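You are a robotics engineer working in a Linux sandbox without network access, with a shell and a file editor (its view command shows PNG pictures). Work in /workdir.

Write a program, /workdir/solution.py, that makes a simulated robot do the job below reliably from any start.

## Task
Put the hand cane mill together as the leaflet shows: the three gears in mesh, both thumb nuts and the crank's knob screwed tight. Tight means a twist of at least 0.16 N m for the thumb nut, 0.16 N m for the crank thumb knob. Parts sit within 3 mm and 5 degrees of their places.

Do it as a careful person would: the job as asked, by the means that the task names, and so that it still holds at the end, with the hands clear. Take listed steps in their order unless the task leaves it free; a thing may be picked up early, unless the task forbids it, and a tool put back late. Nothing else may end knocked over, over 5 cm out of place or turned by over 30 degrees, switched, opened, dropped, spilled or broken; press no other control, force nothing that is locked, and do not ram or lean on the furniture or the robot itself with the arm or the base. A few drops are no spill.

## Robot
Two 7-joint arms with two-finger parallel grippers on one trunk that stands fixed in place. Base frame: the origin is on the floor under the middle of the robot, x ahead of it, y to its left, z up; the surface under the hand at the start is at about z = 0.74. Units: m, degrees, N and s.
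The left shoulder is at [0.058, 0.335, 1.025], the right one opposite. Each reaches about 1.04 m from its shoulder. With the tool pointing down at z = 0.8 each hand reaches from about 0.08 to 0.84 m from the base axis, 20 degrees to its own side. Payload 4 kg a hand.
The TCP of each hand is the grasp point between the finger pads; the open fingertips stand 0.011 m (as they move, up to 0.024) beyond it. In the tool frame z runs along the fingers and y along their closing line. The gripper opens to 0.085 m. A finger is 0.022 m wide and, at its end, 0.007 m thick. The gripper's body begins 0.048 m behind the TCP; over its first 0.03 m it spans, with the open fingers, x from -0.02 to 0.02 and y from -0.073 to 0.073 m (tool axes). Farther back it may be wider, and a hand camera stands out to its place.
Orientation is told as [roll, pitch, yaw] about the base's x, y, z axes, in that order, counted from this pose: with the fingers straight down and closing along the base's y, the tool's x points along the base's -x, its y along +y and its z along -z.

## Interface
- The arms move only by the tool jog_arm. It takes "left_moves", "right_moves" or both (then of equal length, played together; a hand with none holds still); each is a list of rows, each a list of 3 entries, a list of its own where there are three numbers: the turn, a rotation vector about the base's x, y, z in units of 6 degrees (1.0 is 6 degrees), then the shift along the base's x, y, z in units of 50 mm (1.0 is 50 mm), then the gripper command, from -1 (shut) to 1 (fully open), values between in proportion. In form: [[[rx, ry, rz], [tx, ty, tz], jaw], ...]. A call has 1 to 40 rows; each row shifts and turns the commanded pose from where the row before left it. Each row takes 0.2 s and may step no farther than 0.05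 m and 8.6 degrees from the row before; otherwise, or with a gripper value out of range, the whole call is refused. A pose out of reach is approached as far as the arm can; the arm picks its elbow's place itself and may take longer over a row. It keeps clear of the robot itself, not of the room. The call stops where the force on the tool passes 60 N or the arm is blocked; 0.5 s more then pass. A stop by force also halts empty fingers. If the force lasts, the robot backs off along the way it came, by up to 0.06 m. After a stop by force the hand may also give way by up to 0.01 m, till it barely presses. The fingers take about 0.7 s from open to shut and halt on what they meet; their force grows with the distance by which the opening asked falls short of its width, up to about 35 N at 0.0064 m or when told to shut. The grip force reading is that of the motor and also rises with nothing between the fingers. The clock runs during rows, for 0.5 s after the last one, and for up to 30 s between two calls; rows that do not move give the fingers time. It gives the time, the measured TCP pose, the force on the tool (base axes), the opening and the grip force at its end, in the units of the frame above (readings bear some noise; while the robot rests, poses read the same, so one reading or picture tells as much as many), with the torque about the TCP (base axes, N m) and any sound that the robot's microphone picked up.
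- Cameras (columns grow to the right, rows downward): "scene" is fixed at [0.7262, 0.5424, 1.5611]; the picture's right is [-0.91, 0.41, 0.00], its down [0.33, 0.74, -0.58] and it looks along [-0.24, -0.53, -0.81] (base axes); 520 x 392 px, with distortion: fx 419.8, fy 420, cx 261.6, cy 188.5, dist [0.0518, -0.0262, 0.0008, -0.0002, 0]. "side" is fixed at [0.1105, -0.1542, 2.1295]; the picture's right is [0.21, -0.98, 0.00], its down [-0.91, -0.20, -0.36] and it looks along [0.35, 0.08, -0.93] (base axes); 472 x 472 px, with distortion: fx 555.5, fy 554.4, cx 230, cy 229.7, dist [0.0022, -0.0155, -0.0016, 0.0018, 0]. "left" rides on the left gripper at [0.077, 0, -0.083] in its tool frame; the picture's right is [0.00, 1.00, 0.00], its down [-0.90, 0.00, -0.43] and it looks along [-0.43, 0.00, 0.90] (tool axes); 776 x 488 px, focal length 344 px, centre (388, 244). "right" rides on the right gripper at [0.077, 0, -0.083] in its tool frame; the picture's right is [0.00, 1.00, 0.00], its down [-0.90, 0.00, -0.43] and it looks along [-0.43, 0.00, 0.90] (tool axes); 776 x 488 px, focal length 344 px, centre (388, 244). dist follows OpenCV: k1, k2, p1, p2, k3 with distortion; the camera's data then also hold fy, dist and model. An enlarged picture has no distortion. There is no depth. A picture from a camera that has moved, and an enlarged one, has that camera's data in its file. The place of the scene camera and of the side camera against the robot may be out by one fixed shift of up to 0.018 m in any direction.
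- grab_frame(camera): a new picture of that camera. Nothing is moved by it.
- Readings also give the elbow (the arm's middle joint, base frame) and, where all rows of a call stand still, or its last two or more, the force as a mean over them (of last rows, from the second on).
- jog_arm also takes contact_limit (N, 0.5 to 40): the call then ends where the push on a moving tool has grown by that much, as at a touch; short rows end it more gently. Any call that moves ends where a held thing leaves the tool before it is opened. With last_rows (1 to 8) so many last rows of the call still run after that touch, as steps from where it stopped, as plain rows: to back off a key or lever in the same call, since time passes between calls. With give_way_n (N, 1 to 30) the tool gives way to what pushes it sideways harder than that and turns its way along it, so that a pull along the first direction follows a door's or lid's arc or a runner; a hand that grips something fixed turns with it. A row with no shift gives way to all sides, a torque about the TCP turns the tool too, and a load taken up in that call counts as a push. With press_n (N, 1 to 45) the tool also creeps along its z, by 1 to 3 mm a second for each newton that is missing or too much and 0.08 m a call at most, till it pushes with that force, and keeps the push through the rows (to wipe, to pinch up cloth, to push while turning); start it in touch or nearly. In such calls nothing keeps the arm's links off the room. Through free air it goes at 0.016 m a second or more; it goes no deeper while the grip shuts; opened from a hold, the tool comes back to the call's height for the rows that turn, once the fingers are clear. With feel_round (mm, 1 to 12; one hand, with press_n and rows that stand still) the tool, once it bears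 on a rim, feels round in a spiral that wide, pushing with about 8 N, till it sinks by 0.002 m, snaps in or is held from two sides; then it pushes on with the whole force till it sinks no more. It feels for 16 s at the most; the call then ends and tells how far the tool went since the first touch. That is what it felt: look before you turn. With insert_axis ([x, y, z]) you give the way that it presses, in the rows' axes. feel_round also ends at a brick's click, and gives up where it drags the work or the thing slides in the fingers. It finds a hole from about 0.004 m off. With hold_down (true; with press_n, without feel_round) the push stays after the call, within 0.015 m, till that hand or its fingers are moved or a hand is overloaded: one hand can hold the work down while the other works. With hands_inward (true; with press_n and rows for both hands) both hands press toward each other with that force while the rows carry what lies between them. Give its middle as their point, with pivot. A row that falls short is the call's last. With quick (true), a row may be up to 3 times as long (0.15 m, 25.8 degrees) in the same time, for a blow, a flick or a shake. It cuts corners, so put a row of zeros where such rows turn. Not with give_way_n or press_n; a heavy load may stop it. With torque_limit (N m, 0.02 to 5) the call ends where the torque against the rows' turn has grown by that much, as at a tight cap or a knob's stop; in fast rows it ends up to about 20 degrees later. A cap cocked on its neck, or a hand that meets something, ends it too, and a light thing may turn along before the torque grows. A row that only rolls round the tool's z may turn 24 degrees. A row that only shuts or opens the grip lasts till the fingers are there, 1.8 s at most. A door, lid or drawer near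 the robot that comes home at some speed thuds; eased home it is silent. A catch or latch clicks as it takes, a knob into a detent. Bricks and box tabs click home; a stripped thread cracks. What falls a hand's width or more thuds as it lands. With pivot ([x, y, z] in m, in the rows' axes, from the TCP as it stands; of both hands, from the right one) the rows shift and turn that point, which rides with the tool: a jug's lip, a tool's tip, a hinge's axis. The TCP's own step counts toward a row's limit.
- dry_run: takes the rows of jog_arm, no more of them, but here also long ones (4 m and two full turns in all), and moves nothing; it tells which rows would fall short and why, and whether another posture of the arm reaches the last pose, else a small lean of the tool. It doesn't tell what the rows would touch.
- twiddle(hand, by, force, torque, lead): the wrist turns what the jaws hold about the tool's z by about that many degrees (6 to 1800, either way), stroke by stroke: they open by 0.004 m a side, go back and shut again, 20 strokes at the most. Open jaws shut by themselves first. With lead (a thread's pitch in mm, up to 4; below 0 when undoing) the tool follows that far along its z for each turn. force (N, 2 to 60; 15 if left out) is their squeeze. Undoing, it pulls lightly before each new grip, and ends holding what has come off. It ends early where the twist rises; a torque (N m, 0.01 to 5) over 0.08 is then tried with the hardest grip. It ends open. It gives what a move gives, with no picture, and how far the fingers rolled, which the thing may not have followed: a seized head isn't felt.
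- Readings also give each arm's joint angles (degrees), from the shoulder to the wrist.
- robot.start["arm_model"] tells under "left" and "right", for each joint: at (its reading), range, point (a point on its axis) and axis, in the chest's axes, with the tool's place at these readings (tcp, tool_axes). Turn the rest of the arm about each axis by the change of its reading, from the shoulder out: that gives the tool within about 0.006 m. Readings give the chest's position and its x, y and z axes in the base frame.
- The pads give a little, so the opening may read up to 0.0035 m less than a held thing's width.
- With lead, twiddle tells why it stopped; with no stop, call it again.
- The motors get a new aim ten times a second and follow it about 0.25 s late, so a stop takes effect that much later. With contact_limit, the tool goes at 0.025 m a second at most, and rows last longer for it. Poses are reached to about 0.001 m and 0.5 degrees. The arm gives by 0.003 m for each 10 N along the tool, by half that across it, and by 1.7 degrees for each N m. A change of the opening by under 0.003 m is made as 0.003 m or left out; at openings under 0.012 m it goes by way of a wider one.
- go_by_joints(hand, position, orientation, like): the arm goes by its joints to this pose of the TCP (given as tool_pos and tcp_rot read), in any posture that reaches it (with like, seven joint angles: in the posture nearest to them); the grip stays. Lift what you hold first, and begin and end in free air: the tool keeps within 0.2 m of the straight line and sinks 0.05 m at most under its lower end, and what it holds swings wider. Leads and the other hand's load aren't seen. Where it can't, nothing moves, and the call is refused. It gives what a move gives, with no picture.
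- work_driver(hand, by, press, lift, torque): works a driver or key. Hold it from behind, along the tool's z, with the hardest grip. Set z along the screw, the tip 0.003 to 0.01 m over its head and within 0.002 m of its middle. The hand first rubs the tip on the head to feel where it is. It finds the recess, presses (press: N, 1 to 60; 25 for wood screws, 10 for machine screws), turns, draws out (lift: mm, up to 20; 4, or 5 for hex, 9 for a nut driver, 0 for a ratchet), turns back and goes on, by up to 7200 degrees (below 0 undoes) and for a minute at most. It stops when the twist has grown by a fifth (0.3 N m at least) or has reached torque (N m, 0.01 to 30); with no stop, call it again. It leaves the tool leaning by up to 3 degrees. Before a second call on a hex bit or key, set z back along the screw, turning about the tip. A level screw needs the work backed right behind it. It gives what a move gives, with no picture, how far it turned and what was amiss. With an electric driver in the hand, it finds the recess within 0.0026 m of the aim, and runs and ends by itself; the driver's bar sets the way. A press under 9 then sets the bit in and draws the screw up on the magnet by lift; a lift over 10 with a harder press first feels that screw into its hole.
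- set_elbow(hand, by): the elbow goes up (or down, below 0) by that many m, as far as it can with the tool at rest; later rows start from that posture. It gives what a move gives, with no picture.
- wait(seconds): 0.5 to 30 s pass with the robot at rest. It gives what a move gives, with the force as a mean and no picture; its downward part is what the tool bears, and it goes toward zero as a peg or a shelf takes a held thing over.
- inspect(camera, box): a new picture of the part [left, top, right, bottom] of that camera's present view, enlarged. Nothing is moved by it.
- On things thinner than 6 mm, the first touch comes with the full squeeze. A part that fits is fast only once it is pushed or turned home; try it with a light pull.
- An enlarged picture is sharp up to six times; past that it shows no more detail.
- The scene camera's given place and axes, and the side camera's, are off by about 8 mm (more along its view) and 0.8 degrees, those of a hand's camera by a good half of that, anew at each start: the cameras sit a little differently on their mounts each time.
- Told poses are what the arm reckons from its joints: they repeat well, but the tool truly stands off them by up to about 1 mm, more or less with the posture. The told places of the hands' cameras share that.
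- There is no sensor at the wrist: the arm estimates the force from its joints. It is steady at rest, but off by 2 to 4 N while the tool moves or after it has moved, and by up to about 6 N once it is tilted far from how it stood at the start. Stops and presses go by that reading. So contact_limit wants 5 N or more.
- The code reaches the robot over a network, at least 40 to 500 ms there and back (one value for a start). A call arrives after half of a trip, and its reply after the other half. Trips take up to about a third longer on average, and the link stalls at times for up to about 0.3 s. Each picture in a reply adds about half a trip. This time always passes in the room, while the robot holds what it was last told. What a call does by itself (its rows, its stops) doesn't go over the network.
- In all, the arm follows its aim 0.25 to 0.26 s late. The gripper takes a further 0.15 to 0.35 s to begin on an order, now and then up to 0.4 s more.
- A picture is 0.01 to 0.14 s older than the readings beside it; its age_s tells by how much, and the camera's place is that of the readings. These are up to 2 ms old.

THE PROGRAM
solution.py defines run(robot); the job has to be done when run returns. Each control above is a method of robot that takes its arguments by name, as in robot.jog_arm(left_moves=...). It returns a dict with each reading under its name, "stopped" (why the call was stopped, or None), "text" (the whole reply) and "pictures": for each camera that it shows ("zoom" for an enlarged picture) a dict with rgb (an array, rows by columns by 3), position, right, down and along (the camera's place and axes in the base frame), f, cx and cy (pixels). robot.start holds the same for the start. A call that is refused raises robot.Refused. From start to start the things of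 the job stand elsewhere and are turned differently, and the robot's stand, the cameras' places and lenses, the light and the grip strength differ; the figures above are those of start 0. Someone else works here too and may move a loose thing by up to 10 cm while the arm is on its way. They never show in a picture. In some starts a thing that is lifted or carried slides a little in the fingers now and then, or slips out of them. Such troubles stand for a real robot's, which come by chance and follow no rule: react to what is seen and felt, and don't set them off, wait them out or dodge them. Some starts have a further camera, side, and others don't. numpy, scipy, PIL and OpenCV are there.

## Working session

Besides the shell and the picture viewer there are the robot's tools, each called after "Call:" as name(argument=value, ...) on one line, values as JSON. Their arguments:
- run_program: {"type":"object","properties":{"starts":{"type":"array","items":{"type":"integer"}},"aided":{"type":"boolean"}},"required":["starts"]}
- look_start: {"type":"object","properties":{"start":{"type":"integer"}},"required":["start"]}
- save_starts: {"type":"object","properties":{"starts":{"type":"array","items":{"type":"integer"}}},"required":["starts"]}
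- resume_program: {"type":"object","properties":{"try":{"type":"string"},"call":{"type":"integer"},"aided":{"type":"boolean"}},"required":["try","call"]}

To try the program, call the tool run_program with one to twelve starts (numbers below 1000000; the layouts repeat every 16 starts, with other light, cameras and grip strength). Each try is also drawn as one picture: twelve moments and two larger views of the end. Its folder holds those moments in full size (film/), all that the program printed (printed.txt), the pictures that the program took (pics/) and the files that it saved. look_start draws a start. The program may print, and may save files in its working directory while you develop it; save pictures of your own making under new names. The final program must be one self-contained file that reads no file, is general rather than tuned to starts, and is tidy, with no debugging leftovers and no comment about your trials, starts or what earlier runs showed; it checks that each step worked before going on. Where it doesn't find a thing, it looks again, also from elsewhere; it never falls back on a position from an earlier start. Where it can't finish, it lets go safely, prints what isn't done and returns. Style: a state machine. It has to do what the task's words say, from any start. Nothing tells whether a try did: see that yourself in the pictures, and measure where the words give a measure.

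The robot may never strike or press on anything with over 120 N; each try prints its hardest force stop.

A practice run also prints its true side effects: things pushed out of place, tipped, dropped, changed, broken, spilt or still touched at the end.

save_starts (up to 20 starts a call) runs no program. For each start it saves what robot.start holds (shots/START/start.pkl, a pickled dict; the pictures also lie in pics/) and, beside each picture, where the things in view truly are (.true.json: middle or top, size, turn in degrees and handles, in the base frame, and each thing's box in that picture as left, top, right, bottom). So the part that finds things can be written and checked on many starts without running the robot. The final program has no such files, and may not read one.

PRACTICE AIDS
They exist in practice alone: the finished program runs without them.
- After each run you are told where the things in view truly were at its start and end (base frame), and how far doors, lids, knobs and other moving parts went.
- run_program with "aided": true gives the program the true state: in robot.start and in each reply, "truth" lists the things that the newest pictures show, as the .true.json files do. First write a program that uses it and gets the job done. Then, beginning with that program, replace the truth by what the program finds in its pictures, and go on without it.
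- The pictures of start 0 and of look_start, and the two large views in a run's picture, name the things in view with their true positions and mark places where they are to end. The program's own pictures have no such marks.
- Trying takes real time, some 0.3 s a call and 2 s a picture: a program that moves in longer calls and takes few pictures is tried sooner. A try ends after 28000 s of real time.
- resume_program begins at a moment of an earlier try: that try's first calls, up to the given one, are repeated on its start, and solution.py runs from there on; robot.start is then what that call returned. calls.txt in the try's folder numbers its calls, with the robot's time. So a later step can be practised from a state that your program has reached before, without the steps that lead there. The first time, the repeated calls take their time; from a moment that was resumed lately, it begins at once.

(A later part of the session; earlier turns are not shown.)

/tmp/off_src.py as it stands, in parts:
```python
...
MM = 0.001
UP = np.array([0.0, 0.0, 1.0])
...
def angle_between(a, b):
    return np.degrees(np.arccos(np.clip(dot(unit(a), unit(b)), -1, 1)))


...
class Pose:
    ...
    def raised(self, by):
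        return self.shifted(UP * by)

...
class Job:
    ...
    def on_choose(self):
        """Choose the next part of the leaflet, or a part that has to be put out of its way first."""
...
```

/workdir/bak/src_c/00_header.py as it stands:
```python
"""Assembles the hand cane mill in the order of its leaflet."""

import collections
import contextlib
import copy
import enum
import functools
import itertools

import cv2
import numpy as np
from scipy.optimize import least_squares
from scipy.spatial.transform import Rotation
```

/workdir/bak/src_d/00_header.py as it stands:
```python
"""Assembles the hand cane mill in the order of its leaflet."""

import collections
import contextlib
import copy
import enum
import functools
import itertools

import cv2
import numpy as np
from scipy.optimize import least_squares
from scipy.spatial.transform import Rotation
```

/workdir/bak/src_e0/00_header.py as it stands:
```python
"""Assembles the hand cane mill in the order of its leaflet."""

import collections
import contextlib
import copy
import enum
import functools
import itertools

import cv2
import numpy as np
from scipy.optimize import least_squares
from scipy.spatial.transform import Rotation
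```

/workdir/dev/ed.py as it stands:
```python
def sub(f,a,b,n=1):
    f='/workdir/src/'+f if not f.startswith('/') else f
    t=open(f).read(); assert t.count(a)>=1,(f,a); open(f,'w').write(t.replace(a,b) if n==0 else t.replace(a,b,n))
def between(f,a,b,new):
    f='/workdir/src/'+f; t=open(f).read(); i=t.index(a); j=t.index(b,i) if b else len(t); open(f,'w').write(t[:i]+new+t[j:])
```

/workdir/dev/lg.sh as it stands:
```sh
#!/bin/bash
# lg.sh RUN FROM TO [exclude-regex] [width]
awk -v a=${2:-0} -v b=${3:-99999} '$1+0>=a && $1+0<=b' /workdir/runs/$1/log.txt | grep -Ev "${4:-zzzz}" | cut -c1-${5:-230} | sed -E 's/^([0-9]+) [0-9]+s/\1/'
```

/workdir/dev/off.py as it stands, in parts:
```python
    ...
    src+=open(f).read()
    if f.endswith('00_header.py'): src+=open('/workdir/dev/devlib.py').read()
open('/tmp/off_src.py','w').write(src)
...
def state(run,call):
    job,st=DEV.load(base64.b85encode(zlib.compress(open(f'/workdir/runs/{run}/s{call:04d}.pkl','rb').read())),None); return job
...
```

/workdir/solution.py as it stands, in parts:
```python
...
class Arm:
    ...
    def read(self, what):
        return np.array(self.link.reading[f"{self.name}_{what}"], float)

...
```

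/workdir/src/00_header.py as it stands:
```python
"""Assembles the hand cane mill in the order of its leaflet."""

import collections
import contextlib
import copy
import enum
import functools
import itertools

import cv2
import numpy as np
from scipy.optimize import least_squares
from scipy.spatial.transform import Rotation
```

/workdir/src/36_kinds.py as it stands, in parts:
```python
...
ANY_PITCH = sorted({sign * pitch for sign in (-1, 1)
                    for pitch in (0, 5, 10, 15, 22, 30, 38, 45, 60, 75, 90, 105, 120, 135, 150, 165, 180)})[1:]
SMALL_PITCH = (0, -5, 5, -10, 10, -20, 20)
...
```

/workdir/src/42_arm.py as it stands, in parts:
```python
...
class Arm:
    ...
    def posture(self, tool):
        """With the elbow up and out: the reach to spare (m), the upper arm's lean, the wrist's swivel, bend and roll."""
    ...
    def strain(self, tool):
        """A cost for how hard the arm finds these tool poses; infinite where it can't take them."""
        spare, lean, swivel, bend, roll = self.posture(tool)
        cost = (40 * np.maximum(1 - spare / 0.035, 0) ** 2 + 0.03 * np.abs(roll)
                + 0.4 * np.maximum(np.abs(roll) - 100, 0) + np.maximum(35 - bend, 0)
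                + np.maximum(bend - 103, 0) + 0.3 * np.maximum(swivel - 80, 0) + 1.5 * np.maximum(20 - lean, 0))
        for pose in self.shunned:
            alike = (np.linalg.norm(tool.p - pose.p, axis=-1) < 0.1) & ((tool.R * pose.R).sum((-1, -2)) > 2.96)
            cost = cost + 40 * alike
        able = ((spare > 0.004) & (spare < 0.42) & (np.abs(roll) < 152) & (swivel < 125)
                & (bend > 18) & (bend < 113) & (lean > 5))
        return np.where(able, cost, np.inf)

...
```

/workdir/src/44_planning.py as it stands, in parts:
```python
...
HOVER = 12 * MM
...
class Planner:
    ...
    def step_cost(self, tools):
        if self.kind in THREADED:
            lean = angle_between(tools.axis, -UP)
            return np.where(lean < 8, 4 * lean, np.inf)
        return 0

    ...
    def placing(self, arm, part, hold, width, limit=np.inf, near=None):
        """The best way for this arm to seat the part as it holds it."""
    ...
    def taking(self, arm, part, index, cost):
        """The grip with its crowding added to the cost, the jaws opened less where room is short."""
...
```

```bash
cd /workdir; dev/lg.sh 021_start81 422 2000 '== |mill |parked|sitting|identify|examined|squares|refit' 200 | cut -c1-200 | head -120; cat runs/021_start81/printed.txt
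```

```text
441 shut False 58.80 [34.60] [-0.69 -0.62 0.16] [0.70 -1.10 -1.30]
443    held same 0.75 398 [-0.19 -0.09 -0.28] [0.18 -0.03 -0.14] moved 0.75 398 [-0.19 -0.10 -0.29] [0.28 -0.03 -0.13]
443 placing 25.32 6.00
446    held same 0.68 398 [-0.08 -0.11 0.02] [0.06 -0.04 0.03] moved 0.68 398 [-0.09 -0.11 0.02] [0.09 -0.04 0.03]
449    held same 0.71 400 [0.08 -0.01 -0.04] [-0.07 0.10 -0.02] moved 0.71 400 [0.08 -0.01 -0.04] [-0.11 0.11 -0.02]
451 down False left 6.55 xy [-0.10 0.18] force [2.10 -0.50 -5.00]
454 plan thumb nut right cost 15.25 width 30 40 lean 7.23 at [445.54 -241.17 744.16] tilt 7.23
463 plan thumb nut right cost 10.49 width 30 40 lean 0.23 at [446.20 -240.79 745.77] tilt 0.23
470 shut False 30.00 [34.80] [-0.48 -0.23 -0.25] [1.00 0.90 0.30]
472    held same 0.72 178 [-0.34 -0.32 -0.66] [0.04 0.34 -0.01] moved 0.72 178 [-0.29 -0.33 -0.72] [0.09 0.39 -0.05]
472 placing 8.50 0.00
475    held same 0.74 178 [0.12 0.00 -0.06] [0.02 0.07 -0.01] moved 0.74 178 [0.13 -0.01 -0.07] [0.04 0.10 -0.07]
478    held same 0.73 179 [0.07 0.02 -0.02] [-0.02 0.11 -0.00] moved 0.73 179 [0.06 0.02 -0.00] [-0.04 0.11 -0.09]
481 down True left 7.64 xy [-0.20 -1.19] force [0.70 -0.20 -0.60]
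482    text twiddle fingers rolled: 890.0 | strokes: 6
483    text twiddle fingers rolled: 720.0 | strokes: 5
484    text twiddle fingers rolled: 656.0 | strokes: 6 | stopped: the twist at the wrist rose to the torque asked for
490    text twiddle fingers rolled: 1.0 | strokes: 2 | stopped: the twist at the wrist rose to the torque asked for
493 plan thumb nut right cost 62.28 width 30 40 lean 9.60 at [549.07 -0.08 747.65] tilt 12.76
502 plan thumb nut right cost 67.35 width 30 40 lean 12.75 at [549.85 1.45 747.87] tilt 17.31
509 shut False 29.60 [34.80] [0.50 -0.28 -0.28] [0.80 0.80 -2.00]
511    held same 0.55 177 [0.72 -0.60 -0.17] [0.46 1.26 -0.25] moved 0.71 176 [1.44 -0.87 -0.75] [3.13 3.96 -4.36]
511 placing inf 0
516 plan thumb nut right cost 58.65 width 30 40 lean 4.95 at [519.59 -131.32 746.16] tilt 0.05
525 plan thumb nut right cost 58.77 width 30 40 lean 5.03 at [519.96 -130.90 746.20] tilt 0.10
532 shut False 29.20 [34.60] [-0.82 0.26 1.01] [0.30 0.00 -0.60]
534    held same 0.75 173 [-0.06 -0.02 0.13] [-0.24 0.45 0.07] moved 0.76 173 [-0.03 0.01 0.11] [-0.39 0.54 0.10]
534 placing 47.79 0.00
537    held same 0.70 166 [0.03 -0.28 0.10] [-0.06 0.15 0.01] moved 0.71 165 [0.04 -0.28 0.10] [-0.09 0.20 0.00]
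540    held same 0.65 165 [0.22 -0.07 0.07] [0.01 0.13 -0.01] moved 0.35 130 [-9.49 -0.34 0.90] [0.38 -29.83 1.65]
542 down True left 8.37 xy [-0.45 -0.53] force [1.10 0.20 -0.70]
543    text twiddle fingers rolled: 870.0 | strokes: 6
544    text twiddle fingers rolled: 900.0 | strokes: 6
545    text twiddle fingers rolled: 502.0 | strokes: 5 | stopped: the twist at the wrist rose to the torque asked for
551    text twiddle fingers rolled: 1.0 | strokes: 2 | stopped: the twist at the wrist rose to the torque asked for
554 plan brass gear right cost 19.29 width 22 32 lean 9.92 at [677.57 -517.05 758.47] tilt 0.09
563 plan brass gear right cost 19.38 width 22 32 lean 10.11 at [678.48 -516.59 757.96] tilt 0.11
570 shut False 22.00 [34.50] [-0.09 0.77 -0.50] [1.50 -1.40 -1.20]
572    held same 0.76 418 [-0.75 -0.29 0.10] [0.06 -0.19 -0.07] moved 0.76 418 [-0.79 -0.30 0.15] [0.08 -0.21 -0.05]
572 placing 5.80 0.00
575    held same 0.74 418 [-0.29 -0.01 0.10] [-0.05 -0.17 -0.01] moved 0.74 417 [-0.29 -0.01 0.09] [-0.06 -0.18 -0.02]
577 square 0.81 128 29.22 was 28.93 [0.41 0.43 -0.99]
579    held same 0.78 418 [0.34 -0.04 -0.21] [-0.02 0.23 0.05] moved 0.78 418 [0.36 -0.04 -0.24] [-0.02 0.24 0.04]
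583 down False left 13.22 xy [-0.28 -0.57] force [0.90 -0.10 -2.80]
586 down False left -0.85 xy [0.02 -0.32] force [2.00 -0.50 -1.00]
589 plan brass gear right cost 6.98 width 22 32 lean 4.95 at [606.36 -370.10 757.67] tilt 0.05
598 plan brass gear right cost 6.60 width 22 32 lean 5.07 at [607.44 -369.03 758.36] tilt 0.09
605 shut False 21.60 [34.80] [0.50 0.84 -1.13] [0.20 -0.10 2.00]
607    held same 0.80 398 [-0.45 -0.40 0.22] [0.12 -0.13 0.15] moved 0.80 397 [-0.48 -0.42 0.26] [0.19 -0.13 0.19]
607 placing 3.49 0.00
610    held same 0.78 401 [-0.22 -0.08 0.12] [0.01 -0.28 -0.05] moved 0.78 402 [-0.23 -0.09 0.10] [0.01 -0.33 -0.05]
612 square 0.78 140 45.63 was 45.52 [-0.11 -0.08 -0.89]
614    held same 0.74 401 [0.13 0.13 -0.08] [0.06 0.28 -0.03] moved 0.74 401 [0.14 0.13 -0.07] [0.07 0.31 -0.03]
616 down False left 12.24 xy [0.00 0.52] force [1.00 -0.70 -3.10]
619 down False left -0.57 xy [0.10 0.48] force [0.00 1.50 -0.40]
622 plan brass gear right cost 8.86 width 22 32 lean 0.08 at [434.37 -317.59 749.03] tilt 0.08
631 plan brass gear right cost 9.82 width 22 32 lean 0.07 at [434.37 -316.25 749.40] tilt 0.07
638 shut False 21.60 [35.40] [-0.17 0.44 -0.81] [1.90 0.50 2.50]
640    held same 0.73 392 [-0.28 -0.34 -0.28] [-0.03 -0.29 1.01] moved 0.73 392 [-0.28 -0.34 -0.31] [-0.02 -0.33 1.02]
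640 placing 1.51 0.00
643    held same 0.77 391 [-0.04 -0.08 -0.07] [0.02 -0.12 0.06] moved 0.77 392 [-0.04 -0.08 -0.06] [0.02 -0.13 0.06]
645 square 0.84 126 30.05 was -60.80 [-0.58 -0.26 -1.35]
647    held same 0.79 392 [0.30 0.21 -0.22] [-0.03 0.29 -0.15] moved 0.79 392 [0.31 0.22 -0.23] [-0.05 0.33 -0.16]
651 down False left 12.87 xy [0.09 -0.31] force [0.30 -0.70 -2.20]
654 down False left -1.53 xy [0.42 -0.37] force [1.40 1.00 -2.10]
673 shut False 18.00 [34.40] [-0.16 -0.35 0.31] [0.60 0.20 -0.70]
675    held same 0.39 608 [-0.47 0.34 0.37] [0.08 -0.49 -0.58] moved 0.58 608 [-2.06 -0.49 1.14] [0.25 -0.33 0.66]
675 placing 5.67 0.00
678    held same 0.56 606 [0.11 -0.21 0.04] [-0.04 0.01 0.02] moved 0.56 605 [0.11 -0.21 0.05] [-0.04 -0.00 0.02]
680 square 0.78 172 93.95 was 0.85 [-0.32 0.24 -1.04]
682    held same 0.57 608 [-0.26 0.11 0.24] [0.01 0.22 0.04] moved 0.57 608 [-0.29 0.08 0.31] [0.07 0.28 0.07]
685 down False left 1.75 xy [-0.13 -0.10] force [0.40 0.10 -3.80]
688 down False left -2.00 xy [-0.58 -0.12] force [0.00 -0.70 -4.20]
691 plan crank thumb knob right cost 45.43 width 30 40 lean 5.02 at [736.58 -452.01 755.66] tilt 0.05
700 plan crank thumb knob right cost 45.54 width 30 40 lean 5.04 at [736.51 -451.14 756.37] tilt 0.05
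707 shut False 29.60 [35.20] [0.04 -0.40 0.70] [0.80 -0.60 -1.20]
709    held same 0.75 160 [-0.84 -0.38 1.22] [-0.34 1.35 0.15] moved 0.74 162 [0.56 -0.27 -0.64] [0.19 1.07 -11.45]
709 placing inf 0
714 plan crank thumb knob right cost 46.67 width 30 40 lean 4.94 at [520.40 -131.73 747.01] tilt 0.06
723 plan crank thumb knob right cost 46.78 width 30 40 lean 4.92 at [521.06 -131.22 747.71] tilt 0.08
730 shut False 29.60 [34.60] [-0.02 -0.11 0.35] [1.20 -0.10 -2.10]
732    held same 0.68 175 [-0.31 -0.19 0.89] [-0.19 1.45 0.15] moved 0.71 162 [1.54 -0.23 -1.61] [0.85 1.12 -13.14]
732 placing inf 0
737 plan crank thumb knob right cost 46.61 width 30 40 lean 4.84 at [520.34 -130.45 746.72] tilt 0.18
746 plan crank thumb knob right cost 46.70 width 30 40 lean 5.07 at [521.19 -129.42 747.68] tilt 0.08
753 shut False 29.60 [34.30] [-0.35 0.04 -0.23] [1.90 0.80 -1.10]
755    held same 0.71 175 [-0.71 -0.27 0.83] [-0.12 1.15 0.06] moved 0.71 174 [-0.78 -0.25 0.92] [-0.24 1.18 0.68]
755 placing inf 0
760 plan crank thumb knob right cost 46.74 width 30 40 lean 5.05 at [519.77 -131.17 746.70] tilt 0.19
769 plan crank thumb knob right cost 46.54 width 30 40 lean 4.91 at [519.77 -130.77 747.44] tilt 0.13
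776 shut False 29.60 [34.60] [0.62 0.30 0.63] [2.30 -0.10 0.00]
778    held same 0.67 175 [-0.36 -0.26 0.71] [-0.12 1.43 0.06] moved 0.68 172 [-0.07 -0.22 0.39] [0.09 1.52 -4.58]
778 placing inf 0
783 plan crank thumb knob right cost 46.99 width 30 40 lean 5.10 at [520.27 -131.09 746.64] tilt 0.32
792 plan crank thumb knob right cost 46.77 width 30 40 lean 4.95 at [520.04 -130.30 748.10] tilt 0.16
799 shut False 29.60 [34.90] [0.28 0.46 0.23] [1.10 0.00 -1.50]
801    held same 0.67 175 [-0.65 -0.28 1.44] [0.00 1.34 0.01] moved 0.68 175 [-0.20 -0.30 0.80] [0.74 1.17 -8.09]
801 placing inf 0
806 plan crank thumb knob right cost 46.70 width 30 40 lean 4.99 at [519.65 -131.22 746.92] tilt 0.10
815 plan crank thumb knob right cost 46.86 width 30 40 lean 5.02 at [520.37 -131.58 747.82] tilt 0.19
822 shut False 29.60 [34.70] [0.20 -0.20 -0.33] [0.70 -0.50 -1.40]
824    held same 0.69 174 [-0.40 -0.12 0.92] [-0.13 1.22 0.09] moved 0.70 174 [-0.44 -0.05 1.00] [-0.30 1.30 -1.20]
824 placing inf 0
829 plan crank thumb knob right cost 46.66 width 30 40 lean 4.93 at [519.83 -131.76 746.79] tilt 0.08
838 plan crank thumb knob right cost 46.82 width 30 40 lean 5.02 at [521.03 -130.62 748.27] tilt 0.04
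845 shut False 30.00 [34.80] [-0.47 0.15 -0.58] [1.70 0.70 -0.60]
847    held same 0.70 175 [-1.02 -0.08 1.19] [-0.08 1.39 0.07] moved 0.71 175 [-1.17 -0.09 1.38] [-0.04 1.37 -0.68]
847 placing inf 0
852 plan crank thumb knob right cost 46.60 width 30 40 lean 4.80 at [520.27 -130.68 747.19] tilt 0.20
861 plan crank thumb knob right cost 46.46 width 30 40 lean 4.80 at [521.25 -129.49 748.14] tilt 0.26
868 shut False 29.60 [35.40] [-0.14 0.36 0.35] [-0.10 -0.30 -1.00]
870    held same 0.67 175 [-1.14 -0.14 1.21] [0.06 1.36 -0.02] moved 0.68 176 [-0.79 -0.16 0.72] [0.68 1.23 -7.13]
870 placing inf 0
875 plan crank thumb knob right cost 46.62 width 30 40 lean 4.82 at [520.57 -131.25 747.07] tilt 0.24
884 plan crank thumb knob right cost 46.47 width 30 40 lean 4.91 at [521.53 -129.76 748.24] tilt 0.12
891 shut False 30.00 [34.50] [-0.41 0.08 -0.09] [1.40 1.10 -1.10]
893    held same 0.71 175 [-0.80 -0.23 1.53] [0.03 1.47 0.01] moved 0.72 175 [-0.75 -0.25 1.46] [0.41 1.44 -4.39]
893 placing inf 0
898 plan crank thumb knob right cost 46.70 width 30 40 lean 4.98 at [520.48 -130.80 746.94] tilt 0.04
907 plan crank thumb knob right cost 46.61 width 30 40 lean 4.89 at [520.68 -130.16 747.91] tilt 0.19
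not done: the crank thumb knob is not fitted
```

```bash
cd /workdir && cat > /tmp/e2.py <<'E'
import sys; sys.path.insert(0,'/workdir/dev')
from ed import *
sub('42_arm.py',"""        cost = (40 * np.maximum(1 - spare / 0.035, 0) ** 2 + 0.03 * np.abs(roll)
""","""        cost = (40 * np.maximum(1 - spare / 0.035, 0) ** 2 + 4 * np.maximum(14 - spare / MM, 0) + 0.03 * np.abs(roll)
""")
sub('44_planning.py',"np.where(lean < 8, 4 * lean, np.inf)","np.where(lean < 10.5, 4 * lean, np.inf)")
sub('36_kinds.py',"(0, 5, 10, 15, 22,","(0, 4, 7, 10, 15, 22,")
E
python3 /tmp/e2.py; cd dev; cat > t45.py <<'E'
from off import *
for n in (691,493,423):
    job=state('021_start81',n)
    if n==423: job=state('021_start81',n)
    print(n,job.on_choose()); g=job.taking.grip; pl=job.planner.placing(job.arm,job.part,g.hold,g.width)
    print('   placing',pl.cost,pl.tool and (angle_between(pl.tool.axis,-UP),job.arm.posture(pl.tool)[0],job.arm.posture(pl.tool.raised(job.step.entry*MM+HOVER))[0]))
E
python3 t45.py; ls ../runs/021_start81/s*.pkl | head -3; head -5 ../runs/021_start81/calls.txt; dev/lg.sh 2>/dev/null; grep -n "plan mill" ../runs/021_start81/log.txt
```

```text
691 0s plan crank thumb knob right cost 41.36 width 30 40 lean 7.02 at [736.58 -452.01 755.66] tilt 0.05
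691 State.EXAMINE
   placing 37.772195438407024 (np.float64(6.9999999999999725), np.float64(0.027745666992423423), np.float64(0.021289519314442118))
493 0s plan thumb nut right cost 55.07 width 30 40 lean 8.82 at [549.07 -0.08 747.65] tilt 12.76
493 State.EXAMINE
   placing 39.879479152340174 (np.float64(7.000000000000024), np.float64(0.02659471897090726), np.float64(0.019118169492402082))
423 0s plan mill bridge right cost 98.36 width 58 68 lean 8.65 at [820.64 -395.93 759.47] tilt 0.07
423 State.EXAMINE
   placing 27.796662798729383 (np.float64(8.595081592881455), np.float64(0.04746012305767111), np.float64(0.03040861895683189))
../runs/021_start81/s0422.pkl
../runs/021_start81/s0423.pkl
../runs/021_start81/s0434.pkl
1 0.1 s dry_run
2 8.7 s jog_arm
3 9.9 s jog_arm
4 10.0 s dry_run
5 15.2 s jog_arm
4:423 0s plan mill bridge right cost 68.86 width 58 68 lean 7.07 at [820.64 -395.93 759.47] tilt 0.07
9:434 726s plan mill bridge right cost 71.13 width 58 68 lean 6.94 at [820.87 -395.49 760.91] tilt 0.14
164:657 1430s plan mill crank right cost 50.99 width 18 28 lean 10.10 at [709.31 -329.97 775.18] tilt 0.20
168:666 1440s plan mill crank right cost 50.94 width 18 28 lean 10.03 at [709.05 -329.01 775.51] tilt 0.21
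```

```bash
cd /workdir && for r in runs/020_*; do echo "$r $(tail -1 $r/calls.txt)"; grep -E "TROUBLE|SOUND|stopped jog" $r/log.txt | sed -E 's/^([0-9]+) [0-9]+s/   \1/' | cut -c1-130 | uniq -f1 | head -16; done
```

```text
runs/020_start81 695 1117.2 s jog_arm
   423 TROUBLE no grip is found for the mill bridge
runs/020_start82 695 1948.8 s jog_arm
runs/020_start83 898 1821.0 s jog_arm
   169 TROUBLE the bronze bush is not between the fingers
   182 TROUBLE the bronze bush is not where it was
   682 TROUBLE no grip is found for the mill crank
runs/020_start84 678 1589.3 s jog_arm
runs/020_start85 765 2023.1 s jog_arm
   336    stopped jog_arm stopped in row 6 (left hand): the held thing left the tool; the commanded pose is now the measured one
   336 TROUBLE the left arm was stopped: stopped in row 6 (left hand): the held thing left the tool; the commanded pose is now the
runs/020_start88 1114 2478.0 s jog_arm
   101 TROUBLE the cane guide has shifted in the fingers
   412    stopped jog_arm stopped in row 5 (right hand): the held thing left the tool; the commanded pose is now the measured one
   412 TROUBLE the right arm was stopped: stopped in row 5 (right hand): the held thing left the tool; the commanded pose is now t
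   448    stopped jog_arm stopped in row 5 (right hand): the held thing left the tool; the commanded pose is now the measured one
   448 TROUBLE the right arm was stopped: stopped in row 5 (right hand): the held thing left the tool; the commanded pose is now t
   546 TROUBLE the thumb nut is not between the fingers
   559 TROUBLE the thumb nut is not where it was
   699    stopped jog_arm stopped in row 6 (right hand): the held thing left the tool; the commanded pose is now the measured one
   699 TROUBLE the right arm was stopped: stopped in row 6 (right hand): the held thing left the tool; the commanded pose is now t
   736 TROUBLE the brass gear has shifted in the fingers
   814    stopped jog_arm stopped in row 20 (right hand): the held thing left the tool; the commanded pose is now the measured one
   814    SOUND heard thud
   814 TROUBLE the right arm was stopped: stopped in row 20 (right hand): the held thing left the tool; the commanded pose is now 
   899 TROUBLE the crank thumb knob won't get tight
   906 TROUBLE the crank thumb knob is not home
   920 TROUBLE the crank thumb knob is not where it was
runs/020_start90 743 1941.2 s jog_arm
   124    stopped jog_arm stopped in row 5 (right hand): the held thing left the tool; the commanded pose is now the measured one
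   124 TROUBLE the right arm was stopped: stopped in row 5 (right hand): the held thing left the tool; the commanded pose is now t
runs/020_start92 719 1753.2 s jog_arm
runs/020_start93 774 1790.3 s jog_arm
   521 TROUBLE the thumb nut is not between the fingers
   534 TROUBLE the thumb nut is not where it was
runs/020_start94 901 1989.8 s jog_arm
   588    stopped jog_arm stopped in row 7 (right hand): the held thing left the tool; the commanded pose is now the measured one
   588 TROUBLE the right arm was stopped: stopped in row 7 (right hand): the held thing left the tool; the commanded pose is now t
   624    stopped jog_arm stopped in row 7 (right hand): the held thing left the tool; the commanded pose is now the measured one
   624 TROUBLE the right arm was stopped: stopped in row 7 (right hand): the held thing left the tool; the commanded pose is now t
   660    stopped jog_arm stopped in row 7 (right hand): the held thing left the tool; the commanded pose is now the measured one
   660 TROUBLE the right arm was stopped: stopped in row 7 (right hand): the held thing left the tool; the commanded pose is now t
   735 TROUBLE the brass gear is not between the fingers
   748 TROUBLE Traceback (most recent call last):
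   768 TROUBLE the brass gear is not where it was
runs/020_start95 724 1694.4 s jog_arm
   94    stopped jog_arm stopped in row 6 (left hand): the held thing left the tool; the commanded pose is now the measured one
   94 TROUBLE the left arm was stopped: stopped in row 6 (left hand): the held thing left the tool; the commanded pose is now the 
```

```bash
cd /workdir && dev/lg.sh 020_start94 560 712 'parked|squares|  search|mill |== (REC|CHO|EXA|CAR|AIM|INS|REL|CHE)' 190 | head -70; echo; dev/lg.sh 020_start88 395 490 'parked|squares|  search|== (REC|CHO|EXA|CAR|AIM|INS|REL|CHE)' 170 | head -40
```

```text
560    held same 0.75 417 [0.01 -0.00 -0.09] [-0.07 -0.07 0.07] moved 0.75 417 [0.01 0.00 -0.08] [-0.09 -0.08 0.07]
562 down False left 12.46 xy [0.16 0.22] force [-1.40 -0.40 -0.60]
565 down False left -0.85 xy [0.12 -0.05] force [0.00 0.40 2.20]
568 sitting 0.72 538 [-0.13 -0.25 -0.06] yaw -0.02 higher 0.72 [-0.00 -0.23 0.29]
568 plan brass gear right cost 15.27 width 22 32 lean 5.05 at [339.72 -428.72 749.74] tilt 0.08
577    identify b 0.66 519 t0 | b 0.66 519 t0 | b 0.66 519 t0 | b 0.24 46 t3 | b 0.18 -24 t15 | b 0.18 -21 t180 | b 0.16 -32 t180
577 examined brass gear 0.66 [0.08 0.06 1.12] tilt 0.20
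577 plan brass gear right cost 15.38 width 22 32 lean 5.03 at [339.80 -428.67 750.86] tilt 0.20
577 == TAKE brass gear cpu 216
581 refit 0.75 [-0.47 -0.20 -1.19] [0.05 -0.01 -0.02]
584 shut False 21.70 [43.80] [-0.14 0.16 -0.31] [0.20 0.80 1.80]
586    held same 0.71 393 [-0.30 0.04 0.41] [0.40 -0.40 1.22] moved 0.71 393 [-0.33 -0.00 0.42] [0.54 -0.46 1.29]
586 placing 4.01 0.00
588    stopped jog_arm stopped in row 7 (right hand): the held thing left the tool; the commanded pose is now the measured one
588 TROUBLE the right arm was stopped: stopped in row 7 (right hand): the held thing left the tool; the commanded pose is now the measured one
592 == SEEK brass gear cpu 216
604 found brass gear 0.41 [360.77 -403.87 750.71] tilt 0.02
604 plan brass gear right cost 14.25 width 22 32 lean 5.01 at [360.77 -403.87 750.71] tilt 0.02
613    identify b 0.55 398 t0 | b 0.55 398 t0 | b 0.55 398 t0 | b 0.31 126 t4 | b 0.17 -36 t7 | b 0.17 -31 t180 | b 0.13 -62 t175
613 examined brass gear 0.55 [0.44 -0.14 0.25] tilt 0.18
613 plan brass gear right cost 13.48 width 22 32 lean 4.84 at [361.21 -404.01 750.96] tilt 0.18
613 == TAKE brass gear cpu 219
617 refit 0.75 [-0.90 -0.18 -1.21] [0.02 0.02 0.02]
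620 shut False 22.00 [43.70] [0.62 -0.23 -0.69] [0.20 0.70 0.90]
622    held same 0.73 402 [-0.22 -0.16 0.16] [0.18 -0.30 0.55] moved 0.73 403 [-0.24 -0.17 0.17] [0.24 -0.36 0.56]
622 placing 3.64 0.00
624    stopped jog_arm stopped in row 7 (right hand): the held thing left the tool; the commanded pose is now the measured one
624 TROUBLE the right arm was stopped: stopped in row 7 (right hand): the held thing left the tool; the commanded pose is now the measured one
628 == SEEK brass gear cpu 220
640 found brass gear 0.40 [382.47 -390.80 750.49] tilt 0.02
640 plan brass gear right cost 12.09 width 22 32 lean 5.01 at [382.47 -390.80 750.49] tilt 0.02
649    identify b 0.70 573 t0 | b 0.64 501 t0 | b 0.64 501 t0 | b 0.64 501 t0 | b 0.17 -30 t10 | b 0.16 -34 t180 | b 0.16 -48 t30
649 examined brass gear 0.70 [0.81 0.06 0.42] tilt 0.19
649 plan brass gear right cost 11.27 width 22 32 lean 4.81 at [383.28 -390.74 750.91] tilt 0.19
649 == TAKE brass gear cpu 224
653 refit 0.75 [-0.69 -0.29 -1.23] [-0.04 0.03 -0.05]
656 shut False 22.00 [43.30] [0.56 -0.27 -0.75] [-0.20 1.40 4.30]
658    held same 0.74 401 [-0.74 -0.11 0.13] [0.27 -0.15 0.16] moved 0.74 402 [-0.78 -0.13 0.17] [0.36 -0.20 0.18]
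658 placing 3.73 0.00
660    stopped jog_arm stopped in row 7 (right hand): the held thing left the tool; the commanded pose is now the measured one
660 TROUBLE the right arm was stopped: stopped in row 7 (right hand): the held thing left the tool; the commanded pose is now the measured one
664 == SEEK brass gear cpu 224
676 found brass gear 0.40 [414.55 -357.52 750.71] tilt 0.03
676 plan brass gear right cost 8.29 width 22 32 lean 5.02 at [414.55 -357.52 750.71] tilt 0.03
685    identify b 0.60 457 t0 | b 0.60 457 t0 | b 0.59 456 t0 | b 0.25 56 t14 | b 0.25 52 t14 | b 0.21 6 t164 | b 0.20 -0 t164
685 examined brass gear 0.60 [-0.01 -0.05 0.30] tilt 0.25
685 plan brass gear right cost 7.75 width 22 32 lean 5.10 at [414.54 -357.57 751.01] tilt 0.25
685 == TAKE brass gear cpu 227
689 refit 0.76 [-0.38 -0.52 -1.14] [0.07 -0.02 0.15]
692 shut False 21.70 [43.60] [0.48 0.30 -0.57] [-0.50 -0.60 1.60]
694    held same 0.73 406 [-0.53 -0.19 0.41] [0.49 -0.18 1.22] moved 0.73 405 [-0.57 -0.23 0.48] [0.63 -0.20 1.28]
694 placing 4.11 0.00
697    held same 0.65 405 [0.24 0.04 -0.07] [0.09 0.13 0.03] moved 0.65 405 [0.25 0.03 -0.07] [0.12 0.16 0.05]
699 square 0.81 219 46.84 was 46.83 [0.30 -0.27 -1.02]
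701    held same 0.64 403 [0.05 0.02 -0.16] [0.05 0.05 0.09] moved 0.64 403 [0.06 0.02 -0.18] [0.07 0.04 0.09]
703 down False left 12.25 xy [0.10 -0.08] force [-0.70 -0.60 -1.30]
706 down True left 9.45 xy [0.98 1.67] force [-1.80 -1.50 -0.90]
709 down True left 8.66 xy [0.73 1.44] force [-1.90 -1.00 0.10]
712 down False left 2.44 xy [1.27 2.09] force [-2.10 -0.20 6.10]

404    identify m 0.74 601 t0 | m 0.74 601 t0 | m 0.74 601 t0 | m 0.74 601 t0 | m 0.74 601 t0 | m 0.74 601 t0 | m 0.74 601 t0
404 examined mill bridge 0.74 [0.41 0.48 0.53] tilt 0.24
404 plan mill bridge right cost 7.98 width 58 68 lean 0.24 at [718.69 -444.02 760.05] tilt 0.24
404 == TAKE mill bridge cpu 126
408 refit 0.82 [-0.10 -0.30 -0.60] [0.19 0.02 -0.03]
411 shut False 58.10 [36.60] [-0.27 -0.18 0.04] [1.50 0.80 0.40]
412    stopped jog_arm stopped in row 5 (right hand): the held thing left the tool; the commanded pose is now the measured one
412 TROUBLE the right arm was stopped: stopped in row 5 (right hand): the held thing left the tool; the commanded pose is now the measured one
416 == SEEK mill bridge cpu 126
428 found mill bridge 0.70 [719.47 -444.44 759.73] tilt 0.16
428 plan mill bridge right cost 7.97 width 58 68 lean 0.16 at [719.47 -444.44 759.73] tilt 0.16
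437    identify m 0.77 631 t0 | m 0.77 631 t0 | m 0.77 631 t0 | m 0.77 631 t0 | m 0.77 631 t0 | m 0.77 631 t0 | m 0.77 631 t0
437 examined mill bridge 0.77 [-0.05 0.51 0.26] tilt 0.19
437 plan mill bridge right cost 7.97 width 58 68 lean 0.19 at [719.42 -443.94 759.99] tilt 0.19
437 == TAKE mill bridge cpu 131
441 refit 0.83 [0.19 -0.91 -0.47] [0.14 0.02 -0.01]
444 shut False 58.10 [37.00] [0.15 -0.30 0.31] [0.20 0.70 0.80]
446    held same 0.67 457 [0.30 -0.02 0.02] [0.22 0.06 -0.01] moved 0.67 457 [0.31 -0.03 0.02] [0.35 0.08 -0.01]
446 placing 5.14 3.00
448    stopped jog_arm stopped in row 5 (right hand): the held thing left the tool; the commanded pose is now the measured one
448 TROUBLE the right arm was stopped: stopped in row 5 (right hand): the held thing left the tool; the commanded pose is now the measured one
452 == SEEK mill bridge cpu 131
463 found mill bridge 0.70 [720.40 -445.33 759.79] tilt 0.15
463 plan mill bridge right cost 7.96 width 58 68 lean 0.15 at [720.40 -445.33 759.79] tilt 0.15
472    identify m 0.76 625 t0 | m 0.76 625 t0 | m 0.76 625 t0 | m 0.76 625 t0 | m 0.76 625 t0 | m 0.76 625 t0 | m 0.76 625 t0
472 examined mill bridge 0.76 [-0.14 0.19 0.12] tilt 0.18
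472 plan mill bridge right cost 7.97 width 58 68 lean 0.18 at [720.26 -445.14 759.90] tilt 0.18
472 == TAKE mill bridge cpu 135
476 refit 0.83 [-0.14 -0.40 -0.36] [0.15 0.04 -0.04]
479 shut False 58.10 [36.90] [0.15 -0.11 -0.16] [0.70 1.10 1.60]
481    held same 0.67 457 [0.14 0.06 0.10] [0.28 0.08 0.07] moved 0.67 456 [0.16 0.05 0.09] [0.44 0.09 0.07]
481 placing 5.17 3.00
484    held same 0.64 457 [0.02 -0.10 -0.10] [0.00 -0.06 0.02] moved 0.64 457 [0.02 -0.10 -0.10] [0.00 -0.06 0.02]
485 mill 0.40 [0.51 -0.56 0.47]
487    held same 0.61 453 [0.03 -0.06 -0.09] [-0.04 0.07 -0.01] moved 0.61 448 [0.04 -0.07 -0.11] [-0.08 0.09 -0.02]
489 down False left 2.24 xy [-0.32 0.68] force [1.90 0.10 -3.60]
```

```bash
cd /workdir && python3 dev/build.py final && python3 - <<'E'
import re,ast
s=open('solution.py').read(); t=ast.parse(s)
names=set()
for n in ast.walk(t):
    if isinstance(n,(ast.FunctionDef,ast.ClassDef)): names.add(n.name)
for n in t.body:
    if isinstance(n,ast.Assign):
        for x in ast.walk(n):
            if isinstance(x,ast.Name) and isinstance(x.ctx,ast.Store): names.add(x.id)
for n in ast.walk(t):
    if isinstance(n,ast.Attribute) and isinstance(n.ctx,ast.Store): names.add(n.attr)
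print([n for n in sorted(names) if len(re.findall(r'\b'+n+r'\b',s))<2 and not n.startswith(('on_','__'))])
for i,l in enumerate(s.split('\n'),1):
    if len(l)>120: print(i,len(l),l.strip()[:70])
print([l for l in s.split('\n') if 'DEV' in l])
E
python3 -m pyflakes solution.py 2>&1 | head; cat dev/build.py
```

```text
2655 lines 119930 bytes
['camera_jacobian']
1323 121 """With the elbow up and out: the reach to spare (m), the upper arm's 
1432 122 stopped = self.link.call("twiddle", hand=self.name, by=degrees, torque
1447 124 view = View(picture, self.mount, [(fingers_shape(self.width), self.pos
1608 121 return self.kind.costs + lean_cost(tools) + np.max(strains, 0) + self.
2067 121 best = max((finding for finding in found if finding.score >= 0.9 * bes
2271 130 views = [arm.look().shifted(-arm.bias) for _ in look_around(wary(scene
2278 121 views += [view.shifted(-arm.bias) for view in survey(wary(scene), arm,
[]
python3.13: No module named pyflakes
import sys,glob,os,zlib,base64
A=sys.argv[1:]; final='final' in A
out=''
for f in sorted(glob.glob('/workdir/src/*.py')):
    t=open(f).read()
    if final: t=''.join(l for l in t.splitlines(True) if not l.rstrip().endswith('#DEV'))
    out+=t
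    if f.endswith('00_header.py') and not final: out+=open('/workdir/dev/devlib.py').read()
if not final:
    out+='\n\ndef run(robot):\n    try: Job(robot).run()\n    except SystemExit: pass\n'
if 'resume' in A:
    run,call=A[A.index('resume')+1:][:2]
    blob=base64.b85encode(zlib.compress(open(f'/workdir/runs/{run}/s{int(call):04d}.pkl','rb').read()))
    out+=f'\n\nBLOB={blob!r}\ndef resume(job,state): job.run(state)\ndef run(robot):\n    try: resume(*DEV.load(BLOB,robot))\n    except SystemExit: pass\n'
for a in A:
    if a.endswith('.py'): out+='\n\n'+open(a).read()
    if a.startswith('stop='): out+='\nDEV.stop=%s\n'%a[5:]
open('/workdir/solution.py','w').write(out.rstrip()+'\n'); compile(out,'solution.py','exec'); print(out.count('\n'),'lines',len(out),'bytes')
```

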